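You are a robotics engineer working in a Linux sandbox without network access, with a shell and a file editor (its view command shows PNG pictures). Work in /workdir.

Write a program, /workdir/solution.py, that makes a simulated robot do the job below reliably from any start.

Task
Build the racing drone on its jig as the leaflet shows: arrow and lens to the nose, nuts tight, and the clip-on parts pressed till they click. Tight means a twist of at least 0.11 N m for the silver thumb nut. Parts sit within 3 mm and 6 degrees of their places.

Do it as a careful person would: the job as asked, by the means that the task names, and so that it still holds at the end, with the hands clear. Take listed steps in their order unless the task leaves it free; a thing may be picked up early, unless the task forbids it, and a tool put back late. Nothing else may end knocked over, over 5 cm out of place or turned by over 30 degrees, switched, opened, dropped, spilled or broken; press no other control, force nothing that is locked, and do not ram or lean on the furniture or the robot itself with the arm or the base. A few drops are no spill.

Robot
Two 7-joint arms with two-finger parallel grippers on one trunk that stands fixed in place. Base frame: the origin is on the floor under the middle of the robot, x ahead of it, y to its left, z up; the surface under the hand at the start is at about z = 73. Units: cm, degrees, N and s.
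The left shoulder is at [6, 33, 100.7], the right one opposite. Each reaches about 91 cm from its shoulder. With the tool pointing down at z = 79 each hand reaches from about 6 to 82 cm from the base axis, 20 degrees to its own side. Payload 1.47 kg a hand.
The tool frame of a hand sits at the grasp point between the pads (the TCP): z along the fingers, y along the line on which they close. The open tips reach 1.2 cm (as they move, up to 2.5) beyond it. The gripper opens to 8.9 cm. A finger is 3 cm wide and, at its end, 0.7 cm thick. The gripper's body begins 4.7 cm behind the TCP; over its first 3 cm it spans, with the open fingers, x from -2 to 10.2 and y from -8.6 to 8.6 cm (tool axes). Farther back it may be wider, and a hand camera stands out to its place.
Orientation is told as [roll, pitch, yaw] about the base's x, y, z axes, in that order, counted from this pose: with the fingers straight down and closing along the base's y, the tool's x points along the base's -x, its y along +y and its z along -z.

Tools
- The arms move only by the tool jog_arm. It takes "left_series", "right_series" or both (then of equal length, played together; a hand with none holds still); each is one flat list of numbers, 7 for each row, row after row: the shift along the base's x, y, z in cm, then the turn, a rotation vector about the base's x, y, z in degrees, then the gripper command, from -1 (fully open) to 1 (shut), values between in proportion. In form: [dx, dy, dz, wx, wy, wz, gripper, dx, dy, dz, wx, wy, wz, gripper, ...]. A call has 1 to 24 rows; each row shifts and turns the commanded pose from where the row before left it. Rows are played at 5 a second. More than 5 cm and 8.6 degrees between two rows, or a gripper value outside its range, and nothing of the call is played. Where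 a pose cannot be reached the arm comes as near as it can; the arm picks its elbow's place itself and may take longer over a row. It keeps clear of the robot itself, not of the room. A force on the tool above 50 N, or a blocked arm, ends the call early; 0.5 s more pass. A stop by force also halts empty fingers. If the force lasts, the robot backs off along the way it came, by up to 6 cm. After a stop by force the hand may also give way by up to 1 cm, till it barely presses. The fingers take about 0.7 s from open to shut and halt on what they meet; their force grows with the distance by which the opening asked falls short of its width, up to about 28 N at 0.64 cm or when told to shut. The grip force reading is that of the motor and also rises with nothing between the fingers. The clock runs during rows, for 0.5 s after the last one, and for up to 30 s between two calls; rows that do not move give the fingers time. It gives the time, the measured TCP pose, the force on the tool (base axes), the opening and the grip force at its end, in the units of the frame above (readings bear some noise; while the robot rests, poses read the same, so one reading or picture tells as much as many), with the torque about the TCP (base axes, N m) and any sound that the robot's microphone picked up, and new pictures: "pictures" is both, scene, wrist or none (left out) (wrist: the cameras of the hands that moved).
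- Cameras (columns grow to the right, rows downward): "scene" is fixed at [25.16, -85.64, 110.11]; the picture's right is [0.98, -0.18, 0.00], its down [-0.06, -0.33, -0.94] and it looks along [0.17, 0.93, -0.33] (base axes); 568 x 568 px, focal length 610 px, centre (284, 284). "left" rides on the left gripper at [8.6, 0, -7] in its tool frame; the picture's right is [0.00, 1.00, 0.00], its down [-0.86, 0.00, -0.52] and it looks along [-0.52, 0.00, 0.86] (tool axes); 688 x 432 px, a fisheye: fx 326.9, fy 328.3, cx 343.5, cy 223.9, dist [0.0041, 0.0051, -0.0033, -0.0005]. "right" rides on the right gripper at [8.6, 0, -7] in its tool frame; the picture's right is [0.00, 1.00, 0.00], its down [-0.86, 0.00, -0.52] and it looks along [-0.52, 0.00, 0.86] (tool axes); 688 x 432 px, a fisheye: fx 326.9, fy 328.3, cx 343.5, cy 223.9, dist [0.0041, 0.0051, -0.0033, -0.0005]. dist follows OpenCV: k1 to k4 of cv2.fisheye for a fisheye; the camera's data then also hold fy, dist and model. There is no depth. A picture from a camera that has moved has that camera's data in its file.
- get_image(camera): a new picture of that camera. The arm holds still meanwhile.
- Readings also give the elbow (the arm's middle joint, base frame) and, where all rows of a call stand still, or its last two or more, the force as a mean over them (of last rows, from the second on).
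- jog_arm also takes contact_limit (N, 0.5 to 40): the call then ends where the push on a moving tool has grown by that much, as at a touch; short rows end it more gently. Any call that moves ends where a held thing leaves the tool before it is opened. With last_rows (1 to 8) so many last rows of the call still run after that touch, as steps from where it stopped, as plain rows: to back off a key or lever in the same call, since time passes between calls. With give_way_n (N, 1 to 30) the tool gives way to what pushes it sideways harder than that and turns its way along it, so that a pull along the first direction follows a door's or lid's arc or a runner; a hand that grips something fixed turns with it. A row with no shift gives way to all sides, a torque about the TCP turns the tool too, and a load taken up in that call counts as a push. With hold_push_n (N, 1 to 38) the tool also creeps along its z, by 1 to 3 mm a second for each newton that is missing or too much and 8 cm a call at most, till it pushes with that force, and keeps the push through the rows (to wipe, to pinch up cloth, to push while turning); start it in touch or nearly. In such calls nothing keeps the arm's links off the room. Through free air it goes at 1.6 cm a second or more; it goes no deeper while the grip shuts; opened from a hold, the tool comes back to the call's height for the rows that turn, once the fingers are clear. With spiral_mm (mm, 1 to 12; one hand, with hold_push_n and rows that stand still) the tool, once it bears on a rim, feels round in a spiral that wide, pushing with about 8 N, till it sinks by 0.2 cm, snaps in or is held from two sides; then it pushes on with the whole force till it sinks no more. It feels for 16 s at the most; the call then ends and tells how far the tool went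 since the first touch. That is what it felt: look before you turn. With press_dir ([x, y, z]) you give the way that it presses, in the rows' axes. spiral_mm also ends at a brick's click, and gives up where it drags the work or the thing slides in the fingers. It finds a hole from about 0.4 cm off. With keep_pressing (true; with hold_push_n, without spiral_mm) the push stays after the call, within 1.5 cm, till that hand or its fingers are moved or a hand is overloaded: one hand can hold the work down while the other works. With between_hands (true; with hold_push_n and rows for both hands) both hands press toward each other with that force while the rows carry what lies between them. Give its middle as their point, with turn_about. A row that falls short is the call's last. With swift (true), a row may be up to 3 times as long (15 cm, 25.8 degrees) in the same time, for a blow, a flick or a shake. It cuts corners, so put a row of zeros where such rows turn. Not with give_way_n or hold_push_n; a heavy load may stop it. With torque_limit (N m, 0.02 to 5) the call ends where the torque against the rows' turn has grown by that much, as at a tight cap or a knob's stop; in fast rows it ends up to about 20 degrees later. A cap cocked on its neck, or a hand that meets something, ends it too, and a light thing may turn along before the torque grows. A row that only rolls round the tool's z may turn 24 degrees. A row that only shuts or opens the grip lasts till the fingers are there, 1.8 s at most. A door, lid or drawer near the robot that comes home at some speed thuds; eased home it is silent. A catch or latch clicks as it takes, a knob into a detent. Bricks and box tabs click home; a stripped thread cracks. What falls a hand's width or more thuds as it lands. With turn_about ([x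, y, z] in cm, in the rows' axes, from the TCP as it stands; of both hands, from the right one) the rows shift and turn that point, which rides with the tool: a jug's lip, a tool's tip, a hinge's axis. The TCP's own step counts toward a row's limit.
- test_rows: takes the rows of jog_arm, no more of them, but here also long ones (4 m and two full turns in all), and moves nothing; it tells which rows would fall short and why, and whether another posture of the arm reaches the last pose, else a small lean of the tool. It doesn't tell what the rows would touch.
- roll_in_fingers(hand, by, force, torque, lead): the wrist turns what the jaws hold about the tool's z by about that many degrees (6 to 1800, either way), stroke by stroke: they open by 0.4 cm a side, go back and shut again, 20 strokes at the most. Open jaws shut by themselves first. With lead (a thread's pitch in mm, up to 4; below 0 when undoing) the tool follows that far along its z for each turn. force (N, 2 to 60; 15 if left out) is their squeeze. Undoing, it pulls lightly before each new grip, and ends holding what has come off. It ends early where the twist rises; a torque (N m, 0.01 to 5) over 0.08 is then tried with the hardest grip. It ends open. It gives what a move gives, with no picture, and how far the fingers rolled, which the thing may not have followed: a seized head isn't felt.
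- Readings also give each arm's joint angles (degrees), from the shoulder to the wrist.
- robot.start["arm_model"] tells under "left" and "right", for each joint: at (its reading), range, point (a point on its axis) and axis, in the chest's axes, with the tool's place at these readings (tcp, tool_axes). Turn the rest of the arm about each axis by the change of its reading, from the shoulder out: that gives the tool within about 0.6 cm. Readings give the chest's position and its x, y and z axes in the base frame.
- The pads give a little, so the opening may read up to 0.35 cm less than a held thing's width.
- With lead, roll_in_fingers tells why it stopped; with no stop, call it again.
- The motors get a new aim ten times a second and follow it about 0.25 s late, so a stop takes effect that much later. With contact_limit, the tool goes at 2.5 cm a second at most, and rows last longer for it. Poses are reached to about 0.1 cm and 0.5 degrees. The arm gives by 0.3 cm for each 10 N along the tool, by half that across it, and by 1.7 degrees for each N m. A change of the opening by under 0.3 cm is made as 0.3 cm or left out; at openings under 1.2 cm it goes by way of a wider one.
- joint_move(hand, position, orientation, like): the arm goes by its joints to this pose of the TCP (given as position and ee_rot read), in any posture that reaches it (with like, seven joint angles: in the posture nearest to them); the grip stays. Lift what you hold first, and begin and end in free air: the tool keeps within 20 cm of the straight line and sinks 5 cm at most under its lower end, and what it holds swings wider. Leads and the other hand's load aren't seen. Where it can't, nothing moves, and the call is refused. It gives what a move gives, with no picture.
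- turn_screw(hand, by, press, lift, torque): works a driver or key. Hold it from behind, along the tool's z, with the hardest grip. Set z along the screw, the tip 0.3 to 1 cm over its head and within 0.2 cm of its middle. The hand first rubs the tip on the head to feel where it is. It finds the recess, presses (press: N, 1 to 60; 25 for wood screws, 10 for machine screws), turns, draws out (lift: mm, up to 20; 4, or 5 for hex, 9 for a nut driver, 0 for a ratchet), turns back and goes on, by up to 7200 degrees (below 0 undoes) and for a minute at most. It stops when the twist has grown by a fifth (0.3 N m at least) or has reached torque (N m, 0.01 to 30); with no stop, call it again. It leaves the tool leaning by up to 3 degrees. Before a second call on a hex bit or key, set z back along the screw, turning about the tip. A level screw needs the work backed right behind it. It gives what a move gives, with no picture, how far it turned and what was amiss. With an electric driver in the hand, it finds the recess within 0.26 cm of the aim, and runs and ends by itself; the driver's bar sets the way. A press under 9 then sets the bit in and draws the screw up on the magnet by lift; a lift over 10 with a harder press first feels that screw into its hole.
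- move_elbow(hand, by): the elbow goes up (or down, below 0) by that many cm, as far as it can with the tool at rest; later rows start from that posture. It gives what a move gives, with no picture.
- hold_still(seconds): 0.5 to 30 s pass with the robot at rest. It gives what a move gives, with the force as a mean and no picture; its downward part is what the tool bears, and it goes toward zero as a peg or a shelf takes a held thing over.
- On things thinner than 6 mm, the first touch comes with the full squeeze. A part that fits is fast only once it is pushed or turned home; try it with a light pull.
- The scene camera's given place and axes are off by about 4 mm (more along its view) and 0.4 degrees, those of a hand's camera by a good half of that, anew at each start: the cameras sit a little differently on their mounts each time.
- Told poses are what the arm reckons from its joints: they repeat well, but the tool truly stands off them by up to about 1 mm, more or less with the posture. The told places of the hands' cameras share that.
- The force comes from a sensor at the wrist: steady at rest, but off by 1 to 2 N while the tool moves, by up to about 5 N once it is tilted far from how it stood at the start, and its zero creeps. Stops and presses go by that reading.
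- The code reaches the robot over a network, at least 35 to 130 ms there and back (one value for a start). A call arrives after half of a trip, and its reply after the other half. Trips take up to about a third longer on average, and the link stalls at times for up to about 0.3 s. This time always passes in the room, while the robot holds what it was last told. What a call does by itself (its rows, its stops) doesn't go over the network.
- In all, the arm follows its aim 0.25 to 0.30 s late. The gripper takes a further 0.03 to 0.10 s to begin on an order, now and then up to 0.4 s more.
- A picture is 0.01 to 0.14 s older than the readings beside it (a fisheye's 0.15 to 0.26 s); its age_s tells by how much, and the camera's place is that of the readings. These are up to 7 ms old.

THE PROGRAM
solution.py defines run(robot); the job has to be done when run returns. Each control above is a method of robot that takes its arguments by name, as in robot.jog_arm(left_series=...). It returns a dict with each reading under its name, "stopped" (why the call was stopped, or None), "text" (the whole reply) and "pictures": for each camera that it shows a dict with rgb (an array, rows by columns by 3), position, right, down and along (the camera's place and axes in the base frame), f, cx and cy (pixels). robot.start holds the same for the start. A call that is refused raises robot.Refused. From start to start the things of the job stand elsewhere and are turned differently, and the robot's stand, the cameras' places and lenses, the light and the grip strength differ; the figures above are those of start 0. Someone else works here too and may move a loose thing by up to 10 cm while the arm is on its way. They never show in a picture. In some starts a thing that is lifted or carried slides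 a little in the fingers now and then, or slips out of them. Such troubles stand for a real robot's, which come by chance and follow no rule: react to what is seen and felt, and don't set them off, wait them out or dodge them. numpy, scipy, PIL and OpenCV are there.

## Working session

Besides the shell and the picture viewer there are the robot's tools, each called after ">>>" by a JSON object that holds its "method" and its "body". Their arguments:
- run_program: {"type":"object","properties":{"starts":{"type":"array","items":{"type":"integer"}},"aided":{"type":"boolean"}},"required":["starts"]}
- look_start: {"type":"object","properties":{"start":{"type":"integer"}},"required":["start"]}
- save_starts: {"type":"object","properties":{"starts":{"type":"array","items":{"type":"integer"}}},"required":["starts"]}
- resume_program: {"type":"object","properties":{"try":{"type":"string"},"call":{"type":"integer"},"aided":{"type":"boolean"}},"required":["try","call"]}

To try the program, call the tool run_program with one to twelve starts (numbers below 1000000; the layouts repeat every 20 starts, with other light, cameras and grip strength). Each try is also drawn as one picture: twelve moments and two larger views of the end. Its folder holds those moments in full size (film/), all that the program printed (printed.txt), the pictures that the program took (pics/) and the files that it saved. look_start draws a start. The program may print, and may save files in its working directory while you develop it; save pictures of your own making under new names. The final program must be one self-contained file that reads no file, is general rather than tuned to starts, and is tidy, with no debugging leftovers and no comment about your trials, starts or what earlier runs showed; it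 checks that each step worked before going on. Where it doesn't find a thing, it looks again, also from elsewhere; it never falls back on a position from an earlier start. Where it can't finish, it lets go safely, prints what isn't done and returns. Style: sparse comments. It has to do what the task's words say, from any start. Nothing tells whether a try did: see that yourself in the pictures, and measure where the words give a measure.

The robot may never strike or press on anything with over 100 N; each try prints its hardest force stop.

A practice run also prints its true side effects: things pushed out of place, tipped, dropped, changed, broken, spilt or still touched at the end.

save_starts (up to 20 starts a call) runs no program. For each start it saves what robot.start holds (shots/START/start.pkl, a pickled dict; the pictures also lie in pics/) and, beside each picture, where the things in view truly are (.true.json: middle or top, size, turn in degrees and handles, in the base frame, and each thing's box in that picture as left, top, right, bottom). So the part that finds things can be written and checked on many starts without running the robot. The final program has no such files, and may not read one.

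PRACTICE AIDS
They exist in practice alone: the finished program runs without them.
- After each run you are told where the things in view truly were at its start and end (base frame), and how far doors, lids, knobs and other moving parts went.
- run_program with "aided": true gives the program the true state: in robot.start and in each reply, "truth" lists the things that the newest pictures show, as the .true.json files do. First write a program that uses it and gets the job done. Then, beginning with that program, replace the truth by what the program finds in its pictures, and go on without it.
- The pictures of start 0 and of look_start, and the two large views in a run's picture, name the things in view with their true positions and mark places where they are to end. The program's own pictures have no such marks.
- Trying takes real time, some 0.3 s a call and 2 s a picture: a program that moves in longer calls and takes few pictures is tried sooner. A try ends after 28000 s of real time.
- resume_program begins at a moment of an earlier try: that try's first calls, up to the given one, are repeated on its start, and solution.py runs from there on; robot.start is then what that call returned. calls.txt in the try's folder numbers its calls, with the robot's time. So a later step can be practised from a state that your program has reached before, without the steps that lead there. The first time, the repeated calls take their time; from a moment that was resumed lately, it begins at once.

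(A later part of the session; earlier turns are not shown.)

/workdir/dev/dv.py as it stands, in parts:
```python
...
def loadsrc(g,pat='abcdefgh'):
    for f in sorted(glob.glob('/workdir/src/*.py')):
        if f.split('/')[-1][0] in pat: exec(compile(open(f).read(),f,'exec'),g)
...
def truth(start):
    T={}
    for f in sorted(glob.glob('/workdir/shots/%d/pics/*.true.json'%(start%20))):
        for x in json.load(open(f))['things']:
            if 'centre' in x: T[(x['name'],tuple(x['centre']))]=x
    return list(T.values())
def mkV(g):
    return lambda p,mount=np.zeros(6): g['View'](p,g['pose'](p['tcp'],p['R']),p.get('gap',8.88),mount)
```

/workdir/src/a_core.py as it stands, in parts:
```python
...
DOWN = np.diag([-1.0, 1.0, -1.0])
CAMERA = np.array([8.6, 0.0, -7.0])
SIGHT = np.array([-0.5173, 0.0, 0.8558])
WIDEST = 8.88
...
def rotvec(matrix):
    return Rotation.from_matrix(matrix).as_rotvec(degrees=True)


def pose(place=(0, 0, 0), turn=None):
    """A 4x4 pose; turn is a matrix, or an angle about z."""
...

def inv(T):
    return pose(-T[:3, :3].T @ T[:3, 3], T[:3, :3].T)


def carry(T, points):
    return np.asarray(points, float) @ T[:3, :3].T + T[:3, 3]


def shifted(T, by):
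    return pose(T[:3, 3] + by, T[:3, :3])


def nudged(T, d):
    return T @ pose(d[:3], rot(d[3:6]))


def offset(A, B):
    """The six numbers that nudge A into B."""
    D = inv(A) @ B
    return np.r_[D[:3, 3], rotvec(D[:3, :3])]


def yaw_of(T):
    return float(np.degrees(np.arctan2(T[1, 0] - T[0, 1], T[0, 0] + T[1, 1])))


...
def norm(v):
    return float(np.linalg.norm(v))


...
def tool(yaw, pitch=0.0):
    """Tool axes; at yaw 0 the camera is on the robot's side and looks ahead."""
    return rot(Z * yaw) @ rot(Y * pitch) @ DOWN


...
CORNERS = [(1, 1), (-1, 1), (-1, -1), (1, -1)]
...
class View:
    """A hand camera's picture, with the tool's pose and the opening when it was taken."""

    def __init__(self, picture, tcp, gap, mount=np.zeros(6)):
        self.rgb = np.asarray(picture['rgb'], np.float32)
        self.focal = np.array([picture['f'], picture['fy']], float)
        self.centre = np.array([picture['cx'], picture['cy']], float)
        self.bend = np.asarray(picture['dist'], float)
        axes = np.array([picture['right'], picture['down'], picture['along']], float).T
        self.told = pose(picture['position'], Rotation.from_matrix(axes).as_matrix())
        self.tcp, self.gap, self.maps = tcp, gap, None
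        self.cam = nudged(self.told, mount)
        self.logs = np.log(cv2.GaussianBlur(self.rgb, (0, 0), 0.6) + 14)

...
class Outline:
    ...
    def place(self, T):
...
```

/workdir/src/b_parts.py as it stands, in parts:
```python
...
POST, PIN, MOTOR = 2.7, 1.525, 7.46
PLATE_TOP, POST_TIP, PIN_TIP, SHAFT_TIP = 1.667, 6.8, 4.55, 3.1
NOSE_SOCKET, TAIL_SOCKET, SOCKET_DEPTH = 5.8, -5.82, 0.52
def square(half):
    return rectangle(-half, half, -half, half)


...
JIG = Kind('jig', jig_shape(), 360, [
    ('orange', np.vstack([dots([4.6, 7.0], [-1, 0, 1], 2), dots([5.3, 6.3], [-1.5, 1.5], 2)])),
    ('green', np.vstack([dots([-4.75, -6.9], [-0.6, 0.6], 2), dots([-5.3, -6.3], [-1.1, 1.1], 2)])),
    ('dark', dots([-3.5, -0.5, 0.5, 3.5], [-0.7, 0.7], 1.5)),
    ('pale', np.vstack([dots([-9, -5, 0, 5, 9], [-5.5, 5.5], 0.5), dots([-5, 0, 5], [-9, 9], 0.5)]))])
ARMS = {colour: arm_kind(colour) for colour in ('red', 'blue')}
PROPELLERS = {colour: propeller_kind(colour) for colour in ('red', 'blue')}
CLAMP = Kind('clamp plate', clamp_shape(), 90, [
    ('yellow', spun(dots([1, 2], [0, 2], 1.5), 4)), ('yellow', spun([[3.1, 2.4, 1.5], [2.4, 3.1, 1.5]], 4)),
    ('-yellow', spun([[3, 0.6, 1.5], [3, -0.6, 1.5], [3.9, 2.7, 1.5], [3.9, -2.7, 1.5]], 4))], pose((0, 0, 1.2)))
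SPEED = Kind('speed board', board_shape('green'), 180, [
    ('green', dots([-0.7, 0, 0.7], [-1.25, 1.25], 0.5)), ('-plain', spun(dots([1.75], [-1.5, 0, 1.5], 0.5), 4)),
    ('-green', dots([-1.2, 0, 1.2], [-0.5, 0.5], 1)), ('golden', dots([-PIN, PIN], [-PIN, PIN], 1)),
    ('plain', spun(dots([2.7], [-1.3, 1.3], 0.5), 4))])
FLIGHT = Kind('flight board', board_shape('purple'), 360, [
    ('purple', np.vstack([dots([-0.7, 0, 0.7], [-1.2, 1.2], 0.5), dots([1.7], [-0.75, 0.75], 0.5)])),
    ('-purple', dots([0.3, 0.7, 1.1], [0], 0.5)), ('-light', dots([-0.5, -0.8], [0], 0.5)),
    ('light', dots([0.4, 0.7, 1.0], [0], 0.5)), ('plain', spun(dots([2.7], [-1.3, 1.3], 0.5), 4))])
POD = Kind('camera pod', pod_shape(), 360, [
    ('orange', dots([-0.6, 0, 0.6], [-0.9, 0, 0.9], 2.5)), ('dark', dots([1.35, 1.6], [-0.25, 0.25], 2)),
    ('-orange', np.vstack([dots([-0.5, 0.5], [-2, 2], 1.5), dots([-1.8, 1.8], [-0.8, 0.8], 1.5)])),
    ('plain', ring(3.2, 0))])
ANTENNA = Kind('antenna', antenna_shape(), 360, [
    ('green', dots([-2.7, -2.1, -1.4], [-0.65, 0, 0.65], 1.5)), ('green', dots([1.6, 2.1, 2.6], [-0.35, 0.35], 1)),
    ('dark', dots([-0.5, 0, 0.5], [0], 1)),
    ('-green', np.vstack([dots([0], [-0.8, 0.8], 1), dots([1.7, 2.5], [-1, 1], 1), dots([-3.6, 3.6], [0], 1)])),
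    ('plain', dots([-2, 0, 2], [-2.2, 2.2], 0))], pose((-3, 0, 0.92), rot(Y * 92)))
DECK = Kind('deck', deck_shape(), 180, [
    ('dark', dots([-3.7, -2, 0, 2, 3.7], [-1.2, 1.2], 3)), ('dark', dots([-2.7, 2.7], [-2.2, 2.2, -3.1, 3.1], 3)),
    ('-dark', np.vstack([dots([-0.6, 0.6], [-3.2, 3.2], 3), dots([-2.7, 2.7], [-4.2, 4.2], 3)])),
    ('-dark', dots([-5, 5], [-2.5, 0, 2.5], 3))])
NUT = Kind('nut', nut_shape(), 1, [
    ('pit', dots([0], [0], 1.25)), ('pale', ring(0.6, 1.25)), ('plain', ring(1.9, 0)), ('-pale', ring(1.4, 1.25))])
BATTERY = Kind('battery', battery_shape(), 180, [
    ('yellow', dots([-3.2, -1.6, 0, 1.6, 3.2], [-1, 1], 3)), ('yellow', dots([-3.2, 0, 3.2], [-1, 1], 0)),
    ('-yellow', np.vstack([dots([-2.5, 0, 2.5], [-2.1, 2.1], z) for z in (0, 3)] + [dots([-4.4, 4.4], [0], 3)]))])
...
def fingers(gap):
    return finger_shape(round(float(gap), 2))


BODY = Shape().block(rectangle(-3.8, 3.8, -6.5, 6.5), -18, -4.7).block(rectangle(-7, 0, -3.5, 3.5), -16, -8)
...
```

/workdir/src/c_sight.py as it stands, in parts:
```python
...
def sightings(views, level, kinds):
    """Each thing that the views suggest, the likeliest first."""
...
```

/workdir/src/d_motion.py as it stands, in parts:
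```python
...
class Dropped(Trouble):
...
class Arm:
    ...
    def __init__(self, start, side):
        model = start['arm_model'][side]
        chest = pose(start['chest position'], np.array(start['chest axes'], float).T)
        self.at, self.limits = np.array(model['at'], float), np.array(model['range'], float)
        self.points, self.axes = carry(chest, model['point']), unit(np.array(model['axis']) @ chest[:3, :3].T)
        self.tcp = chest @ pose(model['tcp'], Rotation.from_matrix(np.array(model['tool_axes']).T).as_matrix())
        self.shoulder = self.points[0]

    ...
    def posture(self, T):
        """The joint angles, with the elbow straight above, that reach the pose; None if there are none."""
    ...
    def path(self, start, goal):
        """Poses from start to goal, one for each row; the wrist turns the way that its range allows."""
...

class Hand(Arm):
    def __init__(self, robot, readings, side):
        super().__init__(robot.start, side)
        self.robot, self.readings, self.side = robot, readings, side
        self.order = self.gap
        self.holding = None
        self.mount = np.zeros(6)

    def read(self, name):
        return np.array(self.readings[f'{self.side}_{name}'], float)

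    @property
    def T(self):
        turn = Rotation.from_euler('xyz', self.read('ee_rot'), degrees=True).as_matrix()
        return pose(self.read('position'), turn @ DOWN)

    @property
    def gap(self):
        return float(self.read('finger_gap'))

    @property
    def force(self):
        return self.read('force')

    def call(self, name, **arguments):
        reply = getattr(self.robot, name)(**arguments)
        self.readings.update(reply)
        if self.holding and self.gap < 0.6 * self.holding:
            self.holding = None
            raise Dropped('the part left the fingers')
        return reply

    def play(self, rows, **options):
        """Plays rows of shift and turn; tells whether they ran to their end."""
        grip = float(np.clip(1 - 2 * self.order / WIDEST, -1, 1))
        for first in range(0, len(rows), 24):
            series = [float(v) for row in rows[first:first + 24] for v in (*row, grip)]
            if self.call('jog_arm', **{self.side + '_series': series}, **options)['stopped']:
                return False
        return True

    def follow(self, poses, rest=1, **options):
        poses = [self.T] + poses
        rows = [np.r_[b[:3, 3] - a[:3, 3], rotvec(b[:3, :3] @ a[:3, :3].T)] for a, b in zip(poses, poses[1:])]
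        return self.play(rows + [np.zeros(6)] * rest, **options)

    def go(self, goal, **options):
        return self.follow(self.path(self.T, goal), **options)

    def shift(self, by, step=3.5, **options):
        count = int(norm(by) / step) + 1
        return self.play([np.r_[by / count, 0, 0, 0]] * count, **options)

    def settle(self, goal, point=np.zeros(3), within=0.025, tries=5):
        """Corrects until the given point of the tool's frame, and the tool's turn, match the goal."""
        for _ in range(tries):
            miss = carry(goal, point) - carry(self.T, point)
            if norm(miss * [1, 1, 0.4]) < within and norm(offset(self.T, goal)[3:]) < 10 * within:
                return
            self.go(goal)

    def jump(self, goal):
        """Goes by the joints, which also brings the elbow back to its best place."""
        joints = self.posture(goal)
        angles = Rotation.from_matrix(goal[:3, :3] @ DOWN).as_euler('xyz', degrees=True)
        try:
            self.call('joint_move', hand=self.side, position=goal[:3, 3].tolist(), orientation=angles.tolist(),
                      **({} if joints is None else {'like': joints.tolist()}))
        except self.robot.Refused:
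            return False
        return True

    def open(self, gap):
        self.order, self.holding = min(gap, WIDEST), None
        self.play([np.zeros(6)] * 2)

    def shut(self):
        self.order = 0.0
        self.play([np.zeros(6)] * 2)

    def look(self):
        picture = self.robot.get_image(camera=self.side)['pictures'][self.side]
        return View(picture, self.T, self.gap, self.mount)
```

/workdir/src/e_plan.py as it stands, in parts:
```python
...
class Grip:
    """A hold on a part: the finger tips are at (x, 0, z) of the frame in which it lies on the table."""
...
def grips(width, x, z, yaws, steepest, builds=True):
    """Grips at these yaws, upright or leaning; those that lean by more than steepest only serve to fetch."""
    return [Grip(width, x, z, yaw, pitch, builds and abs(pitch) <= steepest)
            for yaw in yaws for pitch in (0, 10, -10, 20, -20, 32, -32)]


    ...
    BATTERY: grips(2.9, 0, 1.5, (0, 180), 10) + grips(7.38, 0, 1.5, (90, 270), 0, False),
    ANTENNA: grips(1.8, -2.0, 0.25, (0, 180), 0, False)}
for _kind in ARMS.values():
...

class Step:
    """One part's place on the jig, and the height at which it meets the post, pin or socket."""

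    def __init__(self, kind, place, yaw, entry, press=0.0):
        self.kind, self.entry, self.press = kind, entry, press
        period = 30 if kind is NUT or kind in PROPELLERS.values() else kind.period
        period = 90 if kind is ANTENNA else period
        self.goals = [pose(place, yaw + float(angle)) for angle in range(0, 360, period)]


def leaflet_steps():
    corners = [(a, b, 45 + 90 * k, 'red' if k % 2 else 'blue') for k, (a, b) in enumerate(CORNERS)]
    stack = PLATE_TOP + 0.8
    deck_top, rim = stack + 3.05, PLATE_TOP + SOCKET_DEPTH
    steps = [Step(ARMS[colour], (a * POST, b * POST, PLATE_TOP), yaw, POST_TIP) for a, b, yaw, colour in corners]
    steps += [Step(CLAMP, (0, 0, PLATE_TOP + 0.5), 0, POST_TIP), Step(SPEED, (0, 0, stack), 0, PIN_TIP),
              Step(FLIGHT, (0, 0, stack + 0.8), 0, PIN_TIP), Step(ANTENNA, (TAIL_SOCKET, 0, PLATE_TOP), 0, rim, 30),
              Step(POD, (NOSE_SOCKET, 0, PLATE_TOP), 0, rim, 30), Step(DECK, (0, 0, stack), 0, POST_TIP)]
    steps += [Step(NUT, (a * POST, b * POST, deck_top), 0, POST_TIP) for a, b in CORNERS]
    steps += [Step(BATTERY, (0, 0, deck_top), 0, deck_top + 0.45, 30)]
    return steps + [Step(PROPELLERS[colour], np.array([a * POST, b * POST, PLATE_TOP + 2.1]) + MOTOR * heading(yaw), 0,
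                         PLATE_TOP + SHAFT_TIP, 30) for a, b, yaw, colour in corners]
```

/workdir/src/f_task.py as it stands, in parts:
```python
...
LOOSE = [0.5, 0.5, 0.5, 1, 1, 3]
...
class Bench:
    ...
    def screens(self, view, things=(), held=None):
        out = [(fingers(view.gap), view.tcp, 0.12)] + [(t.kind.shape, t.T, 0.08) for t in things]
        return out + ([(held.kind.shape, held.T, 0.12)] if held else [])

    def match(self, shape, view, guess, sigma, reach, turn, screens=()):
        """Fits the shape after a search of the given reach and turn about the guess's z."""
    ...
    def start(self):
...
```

```bash
cd /workdir; cat > dev/c3.py <<'E'
import sys,pickle; sys.path.insert(0,'dev')
from dv import *
loadsrc(globals(),'abcdef')
np.set_printoptions(precision=3,suppress=True,linewidth=190)
nom=pose(CAMERA,np.array([Y,np.cross(SIGHT,Y),SIGHT]).T)
P=pickle.load(open('runs/009_start0/pics.pkl','rb'))
tr=[t for t in truth(0) if 'jig' in t['name'] or 'frame' in t['name']]; print(tr[:2])
b=Bench.__new__(Bench); b.level=73.
v=mkV(globals())(P[0]); f=sightings([v],73.,[JIG])[0]; J=b.match(JIG.shape,v,f.T,[1,1,.02,.01,.01,5],.8,6,b.screens(v)).T
for idx in (range(9,15),range(15,21)):
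    S=[]
    for i in idx:
        v=mkV(globals())(P[i]); fit=b.match(JIG.shape,v,J,LOOSE,.8,2,b.screens(v)); S.append((v,fit,0))
        fit=b.match(fingers(v.gap),v,v.tcp,[.3]*3+[.4]*3,.5,0); S.append((v,fit,1))
    for mode in ('told','tcp'):
        terms=[]
        for v,fit,k in S:
            if k: continue
            told=v.told if mode=='told' else v.tcp@nom
            terms.append((told,inv(v.cam)@fit.T,np.linalg.inv(np.linalg.cholesky(fit.cov+np.diag(np.square([.04]*3+[.06]*3))))))
        m=lambda x:np.hstack([w@offset(nudged(t,x[:6])@s,nudged(J,x[6:])) for t,s,w in terms]+[x/([.25]*6+[1,1,1,.03,.03,2])])
        r=least_squares(m,np.zeros(12),diff_step=1e-4); x=r.x
        print(mode,'cost %.1f'%r.cost,x[:6],nudged(J,x[6:])[:3,3],yaw_of(nudged(J,x[6:])))
        print(np.array([offset(nudged(t,x[:6])@s,nudged(J,x[6:])) for t,s,w in terms]))
        print(' fingers',np.array([offset(v.tcp,nudged(v.tcp@nom,x[:6])@inv(v.cam)@fit.T) for v,fit,k in S if k]).mean(0))
E
python dev/c3.py
```

```text
[]
told cost 18.9 [ 0.077 -0.072  0.218 -0.062  0.054  0.116] [48.292 12.939 73.038] -179.99497116514266
[[ 0.002  0.009  0.057 -0.073  0.062 -0.088]
 [ 0.027  0.033 -0.01  -0.017  0.186 -0.163]
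 [-0.02  -0.023 -0.054 -0.026 -0.059  0.09 ]
 [ 0.001 -0.035  0.001 -0.348  0.361  0.018]
 [ 0.015  0.048 -0.08   0.079  0.029 -0.016]
 [-0.001 -0.019  0.063 -0.155  0.257  0.144]]
 fingers [-0.016  0.033  0.096  0.011 -0.147  0.071]
tcp cost 10.3 [ 0.087 -0.058  0.245 -0.036  0.087  0.081] [48.429 12.984 72.945] -179.98455367663243
[[-0.015 -0.011  0.036 -0.044  0.024 -0.089]
 [-0.006  0.042 -0.007  0.08   0.179  0.002]
 [ 0.002 -0.005 -0.032  0.019 -0.137  0.073]
 [ 0.012 -0.022 -0.022 -0.283  0.308  0.035]
 [ 0.008  0.03  -0.038  0.068  0.065 -0.06 ]
 [ 0.016 -0.027  0.038 -0.145  0.175  0.03 ]]
 fingers [-0.038  0.051  0.117  0.001 -0.121  0.024]
told cost 10.8 [ 0.113 -0.154 -0.006  0.076  0.05   0.119] [48.382 13.055 72.922] -179.9722889170808
[[-0.001  0.006  0.03  -0.094  0.146  0.019]
 [-0.007 -0.014  0.005  0.048  0.255 -0.157]
 [ 0.018  0.009 -0.037 -0.222 -0.069  0.04 ]
 [ 0.009  0.009 -0.003  0.107  0.286  0.009]
 [-0.018  0.001  0.001 -0.014  0.116  0.014]
 [ 0.028 -0.004 -0.019 -0.034  0.267  0.109]]
 fingers [ 0.075  0.032  0.06   0.102 -0.05   0.015]
tcp cost 6.2 [ 0.104 -0.103  0.008  0.078  0.089  0.067] [48.412 12.987 72.93 ] -179.95320146750802
[[-0.006 -0.003  0.02  -0.052  0.14  -0.029]
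 [ 0.    -0.011  0.007  0.059  0.129 -0.037]
 [ 0.005  0.012 -0.02  -0.135 -0.06  -0.019]
 [ 0.016  0.004 -0.008  0.115  0.256 -0.032]
 [-0.026 -0.013  0.003 -0.037  0.093  0.035]
 [ 0.031  0.015 -0.024  0.016  0.243  0.105]]
 fingers [ 0.025  0.034  0.046  0.095 -0.047 -0.05 ]
```

```bash
cd /workdir; grep -v "joints allow" runs/009_start0/log.txt | grep stopped | cut -c1-520 | head -4; grep "joints allow" runs/009_start0/log.txt | sed -n '30,34p' | cut -c1-600; python - <<'E'
import pickle
S=pickle.load(open('/workdir/shots/0/start.pkl','rb')); print(list(S.keys()))
E
```

```text
53 right jog_arm {'contact_limit': 3} -> [ 38.   -20.63  75.49] [  0.    0.  178.8] F[0.3 0.1 0.9] M[0.   0.06 0.  ] gap 2.49 stopped in row 2 (right hand): the force on the tool changed by as much as was asked; the commanded pose now lies on the row's line, as far along as the tool got
113 right jog_arm {'contact_limit': 4} -> [43.33  7.82 82.25] [   0.2    0.8 -134.1] F[ 0.3 -0.1  0.7] M[ 0.04 -0.03 -0.01] gap 1.44 stopped in row 4 (right hand): the force on the tool changed by as much as was asked; the commanded pose now lies on the row's line, as far along as the tool got
137 right jog_arm {'contact_limit': 4} -> [43.42  7.85 82.25] [  -0.3    0.1 -134.2] F[ 0.6 -0.1  1.3] M[ 0.04 -0.01  0.  ] gap 1.44 stopped in row 4 (right hand): the force on the tool changed by as much as was asked; the commanded pose now lies on the row's line, as far along as the tool got
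172 left jog_arm {'contact_limit': 3} -> [34.05 31.78 75.48] [  0.2  -0.3 -77.1] F[0.2 0.5 1.2] M[-0.02  0.04  0.  ] gap 2.49 stopped in row 2 (left hand): the force on the tool changed by as much as was asked; the commanded pose now lies on the row's line, as far along as the tool got
    right joints allow a turn about the tool's z of: [210.0, -210.0]
    right joints allow a turn about the tool's z of: [210.0, -210.0]
    right joints allow a turn about the tool's z of: [210.0, -210.0]
    right joints allow a turn about the tool's z of: [210.0, -210.0]
    right joints allow a turn about the tool's z of: [210.0, -210.0]
['stopped', 'text', 'clock', 'left_position', 'left_ee_rot', 'left_force', 'left_moment', 'left_finger_gap', 'left_gripper_force', 'left_joint angles', 'left_elbow', 'right_position', 'right_ee_rot', 'right_force', 'right_moment', 'right_finger_gap', 'right_gripper_force', 'right_joint angles', 'right_elbow', 'chest position', 'chest axes', 'pictures', 'arm_model']
```

View /workdir/start0/pics/000_scene.png

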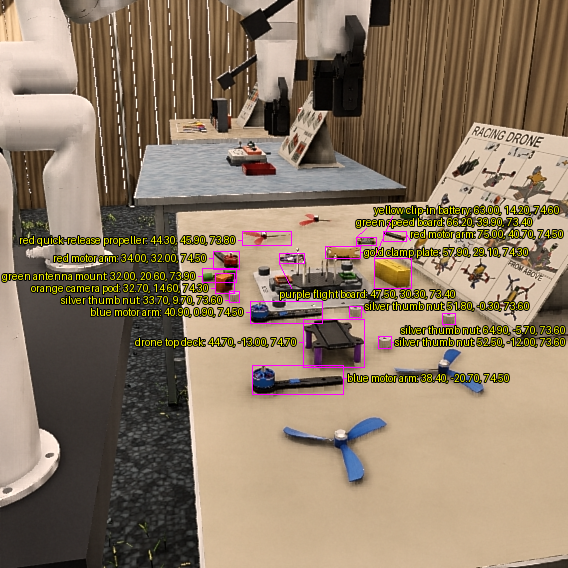

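```bash
cd /workdir
python - <<'E'
import re
p='src/a_core.py'; s=open(p).read()
s=s.replace('''    """A hand camera's picture, with the tool's pose and the opening when it was taken."""

    def __init__(self, picture, tcp, gap, mount=np.zeros(6)):''','''    """A hand camera's picture, with the tool's pose, the opening and the camera's pose on the tool."""

    def __init__(self, picture, tcp, gap, mount):''')
s=s.replace('''        axes = np.array([picture['right'], picture['down'], picture['along']], float).T
        self.told = pose(picture['position'], Rotation.from_matrix(axes).as_matrix())
        self.tcp, self.gap, self.maps = tcp, gap, None
        self.cam = nudged(self.told, mount)
''','''        self.tcp, self.gap, self.cam, self.maps = tcp, gap, tcp @ mount, None
''')
s=s.replace('''def inv(T):''','''def frame_of(place, axes):
    return pose(place, Rotation.from_matrix(np.array(axes, float).T).as_matrix())


def inv(T):''')
open(p,'w').write(s)
p='dev/dv.py'; s=open(p).read()
s=s[:s.index('def mkV')]+'''def mkV(g):
    nom=g['pose'](g['CAMERA'],np.array([g['Y'],np.cross(g['SIGHT'],g['Y']),g['SIGHT']]).T)
    def V(p):
        m=p.get('mount',np.zeros(6)); m=g['nudged'](nom,m) if m.ndim==1 else m
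        return g['View'](p,g['pose'](p['tcp'],p['R']),p.get('gap',8.88),m)
    return V
'''
open(p,'w').write(s)

p='src/d_motion.py'; s=open(p).read()
s=s.replace('''        chest = pose(start['chest position'], np.array(start['chest axes'], float).T)''','''        chest = frame_of(start['chest position'], start['chest axes'])''')
s=s.replace('''chest @ pose(model['tcp'], Rotation.from_matrix(np.array(model['tool_axes']).T).as_matrix())''','''chest @ frame_of(model['tcp'], model['tool_axes'])''')
s=s[:s.index('class Hand(Arm)')]+'''class Hand(Arm):
    """An arm with its gripper and camera. aim is the commanded pose; load is the held part, in the tool's frame."""

    def __init__(self, robot, readings, side):
        super().__init__(robot.start, side)
        self.robot, self.readings, self.side = robot, readings, side
        self.aim, self.order = self.T, self.gap
        self.load, self.width, self.clicks = None, 0.0, 0
        picture = robot.start['pictures'][side]
        self.mount = inv(self.T) @ frame_of(picture['position'], [picture[k] for k in ('right', 'down', 'along')])

    def read(self, name):
        return np.array(self.readings[f'{self.side}_{name}'], float)

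    @property
    def T(self):
        turn = Rotation.from_euler('xyz', self.read('ee_rot'), degrees=True).as_matrix()
        return pose(self.read('position'), turn @ DOWN)

    @property
    def gap(self):
        return float(self.read('finger_gap'))

    def bulk(self, gap=None):
        """Points that bound the hand and its load, in the tool's frame."""
        parts = [fingers(self.gap if gap is None else gap).corners, BODY.cloud]
        return np.vstack(parts + ([carry(self.load.T, self.load.kind.shape.corners)] if self.load else []))

    def call(self, name, **arguments):
        reply = getattr(self.robot, name)(**arguments)
        self.readings.update(reply)
        self.clicks += 'click' in reply['text'].lower()
        return reply

    def play(self, poses, **options):
        """Plays one row for each pose; tells whether they ran to their end."""
        grip = float(np.clip(1 - 2 * self.order / WIDEST, -1, 1))
        for first in range(0, len(poses), 24):
            way = [self.aim] + poses[first:first + 24]
            rows = [np.r_[b[:3, 3] - a[:3, 3], rotvec(b[:3, :3] @ a[:3, :3].T), grip] for a, b in zip(way, way[1:])]
            stopped = self.call('jog_arm', **{self.side + '_series': np.ravel(rows).tolist()}, **options)['stopped']
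            self.aim = way[-1]
            if stopped or 'hold_push_n' in options:
                self.aim = shifted(self.aim, Z * (self.T[2, 3] - self.aim[2, 3]))
            miss = offset(self.aim, self.T)
            if norm(miss[:3]) > 0.3 or norm(miss[3:]) > 2:
                self.aim = self.T
            if self.load and self.gap < 0.7 * self.width:
                self.load = None
                raise Dropped('the part left the fingers')
            if stopped:
                return False
        return True

    def follow(self, poses, rest=1, **options):
        return self.play(poses + poses[-1:] * rest, **options)

    def go(self, goal, **options):
        return self.follow(self.path(self.aim, goal), **options)

    def settle(self, goal, point=np.zeros(3), within=0.07):
        """Goes to the goal, and corrects by halves until this point of the tool's frame is close."""
        self.go(goal)
        for _ in range(3):
            miss = carry(goal, point) - carry(self.T, point)
            if norm(miss * [1, 1, 0.4]) < within and norm(offset(self.T, goal)[3:]) < 0.7:
                return
            self.aim = nudged(self.aim, offset(self.aim, self.T) * (1.0 if norm(miss) > 0.2 else 0.5))
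            self.go(goal)

    def lower(self, depth, marks, limit):
        """Goes straight down until it touches, slowly near the marked depths; tells whether it touched."""
        poses, done = [], 0.0
        while done < depth:
            done = min(done + (0.13 if any(-0.6 < done - mark < 0.3 for mark in marks) else 0.45), depth)
            poses.append(shifted(self.aim, -Z * done))
        return not self.play(poses, contact_limit=limit)

    def jump(self, goal):
        """Goes by the joints, which also brings the elbow back to its best place."""
        joints = self.posture(goal)
        angles = Rotation.from_matrix(goal[:3, :3] @ DOWN).as_euler('xyz', degrees=True)
        try:
            reply = self.call('joint_move', hand=self.side, position=goal[:3, 3].tolist(), orientation=angles.tolist(),
                              **({} if joints is None else {'like': joints.tolist()}))
        except self.robot.Refused:
            return False
        self.aim = self.T if reply['stopped'] else goal
        return not reply['stopped']

    def open(self, gap):
        self.order, self.load = min(gap, WIDEST), None
        self.play([self.aim] * 2)

    def shut(self):
        self.order = 0.0
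        self.play([self.aim] * 2)

    def look(self):
        picture = self.robot.get_image(camera=self.side)['pictures'][self.side]
        return View(picture, self.T, self.gap, self.mount)
'''
open(p,'w').write(s)

p='src/e_plan.py'; s=open(p).read()
s=s.replace("ANTENNA: grips(1.8, -2.0, 0.25, (0, 180), 0, False)}","ANTENNA: grips(1.8, -2.0, 0.25, (0, 180), 0, False) + [Grip(1.39, 1.75, 0.1, 0, pitch) for pitch in (50, 45)]}")
s=s[:s.index('class Step')]+'''class Step:
    """One part's place, and the heights above it at which it meets a post, pin or socket.
    The place is told in the frame of the jig, or of the part that an earlier step, the host, put in."""

    def __init__(self, kind, place, yaw, entries, clips=False, host=None):
        self.kind, self.clips, self.host, self.part = kind, clips, host, None
        self.entries = [z - place[2] for z in entries]
        period = 30 if kind is NUT or kind in PROPELLERS.values() else 90 if kind is ANTENNA else kind.period
        self.goals = [pose(place, yaw + float(angle)) for angle in range(0, 360, period)]


def leaflet_steps():
    colours, both = ('blue', 'red') * 2, (POST_TIP, PIN_TIP)
    stack, rim = PLATE_TOP + 0.8, PLATE_TOP + SOCKET_DEPTH
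    arms = [Step(ARMS[colours[k]], (a * POST, b * POST, PLATE_TOP), 45 + 90 * k, both)
            for k, (a, b) in enumerate(CORNERS)]
    deck = Step(DECK, (0, 0, stack), 0, [POST_TIP, POST_TIP - 2.8])
    return arms + [
        Step(CLAMP, (0, 0, PLATE_TOP + 0.5), 0, both),
        Step(SPEED, (0, 0, stack), 0, [PIN_TIP]),
        Step(FLIGHT, (0, 0, stack + 0.8), 0, [PIN_TIP]),
        Step(ANTENNA, (TAIL_SOCKET, 0, PLATE_TOP), 0, [rim], True),
        Step(POD, (NOSE_SOCKET, 0, PLATE_TOP), 0, [rim], True),
        deck,
        *(Step(NUT, (a * POST, b * POST, stack + 3.05), 0, [POST_TIP]) for a, b in CORNERS),
        Step(BATTERY, (0, 0, 3.05), 0, [3.35], True, deck),
        *(Step(PROPELLERS[colour], (MOTOR, 0, 2.1), 0, [SHAFT_TIP], True, arm) for colour, arm in zip(colours, arms))]
'''
open(p,'w').write(s)
E
python - <<'E'
import sys; sys.path.insert(0,'/workdir/dev')
from dv import *
loadsrc(globals(),'abcde')
for p in (50,-50):
    g=Grip(1.39,1.75,.1,0,p); print(p,g.T[:3,3],'z',g.T[:3,2],'x',g.T[:3,0],'low',carry(g.T,BODY.corners)[:,2].min(),carry(g.T,fingers(1.39).corners)[:,2].min())
print(carry(ANTENNA.lies,[[0,0,0],[0,0,1.9],[0,0,4.23],[0,0,5.95]]))
E
```

```text
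50 [3.647 0.    2.841] z [-0.766  0.    -0.643] x [-0.643  0.     0.766] low 2.6208664822692205 0.20606885250919849
-50 [-0.147  0.     2.841] z [ 0.766  0.    -0.643] x [-0.643  0.    -0.766] low -1.9366988200814106 0.20606885250919849
[[-3.     0.     0.92 ]
 [-1.101  0.     0.854]
 [ 1.227  0.     0.772]
 [ 2.946  0.     0.712]]
```

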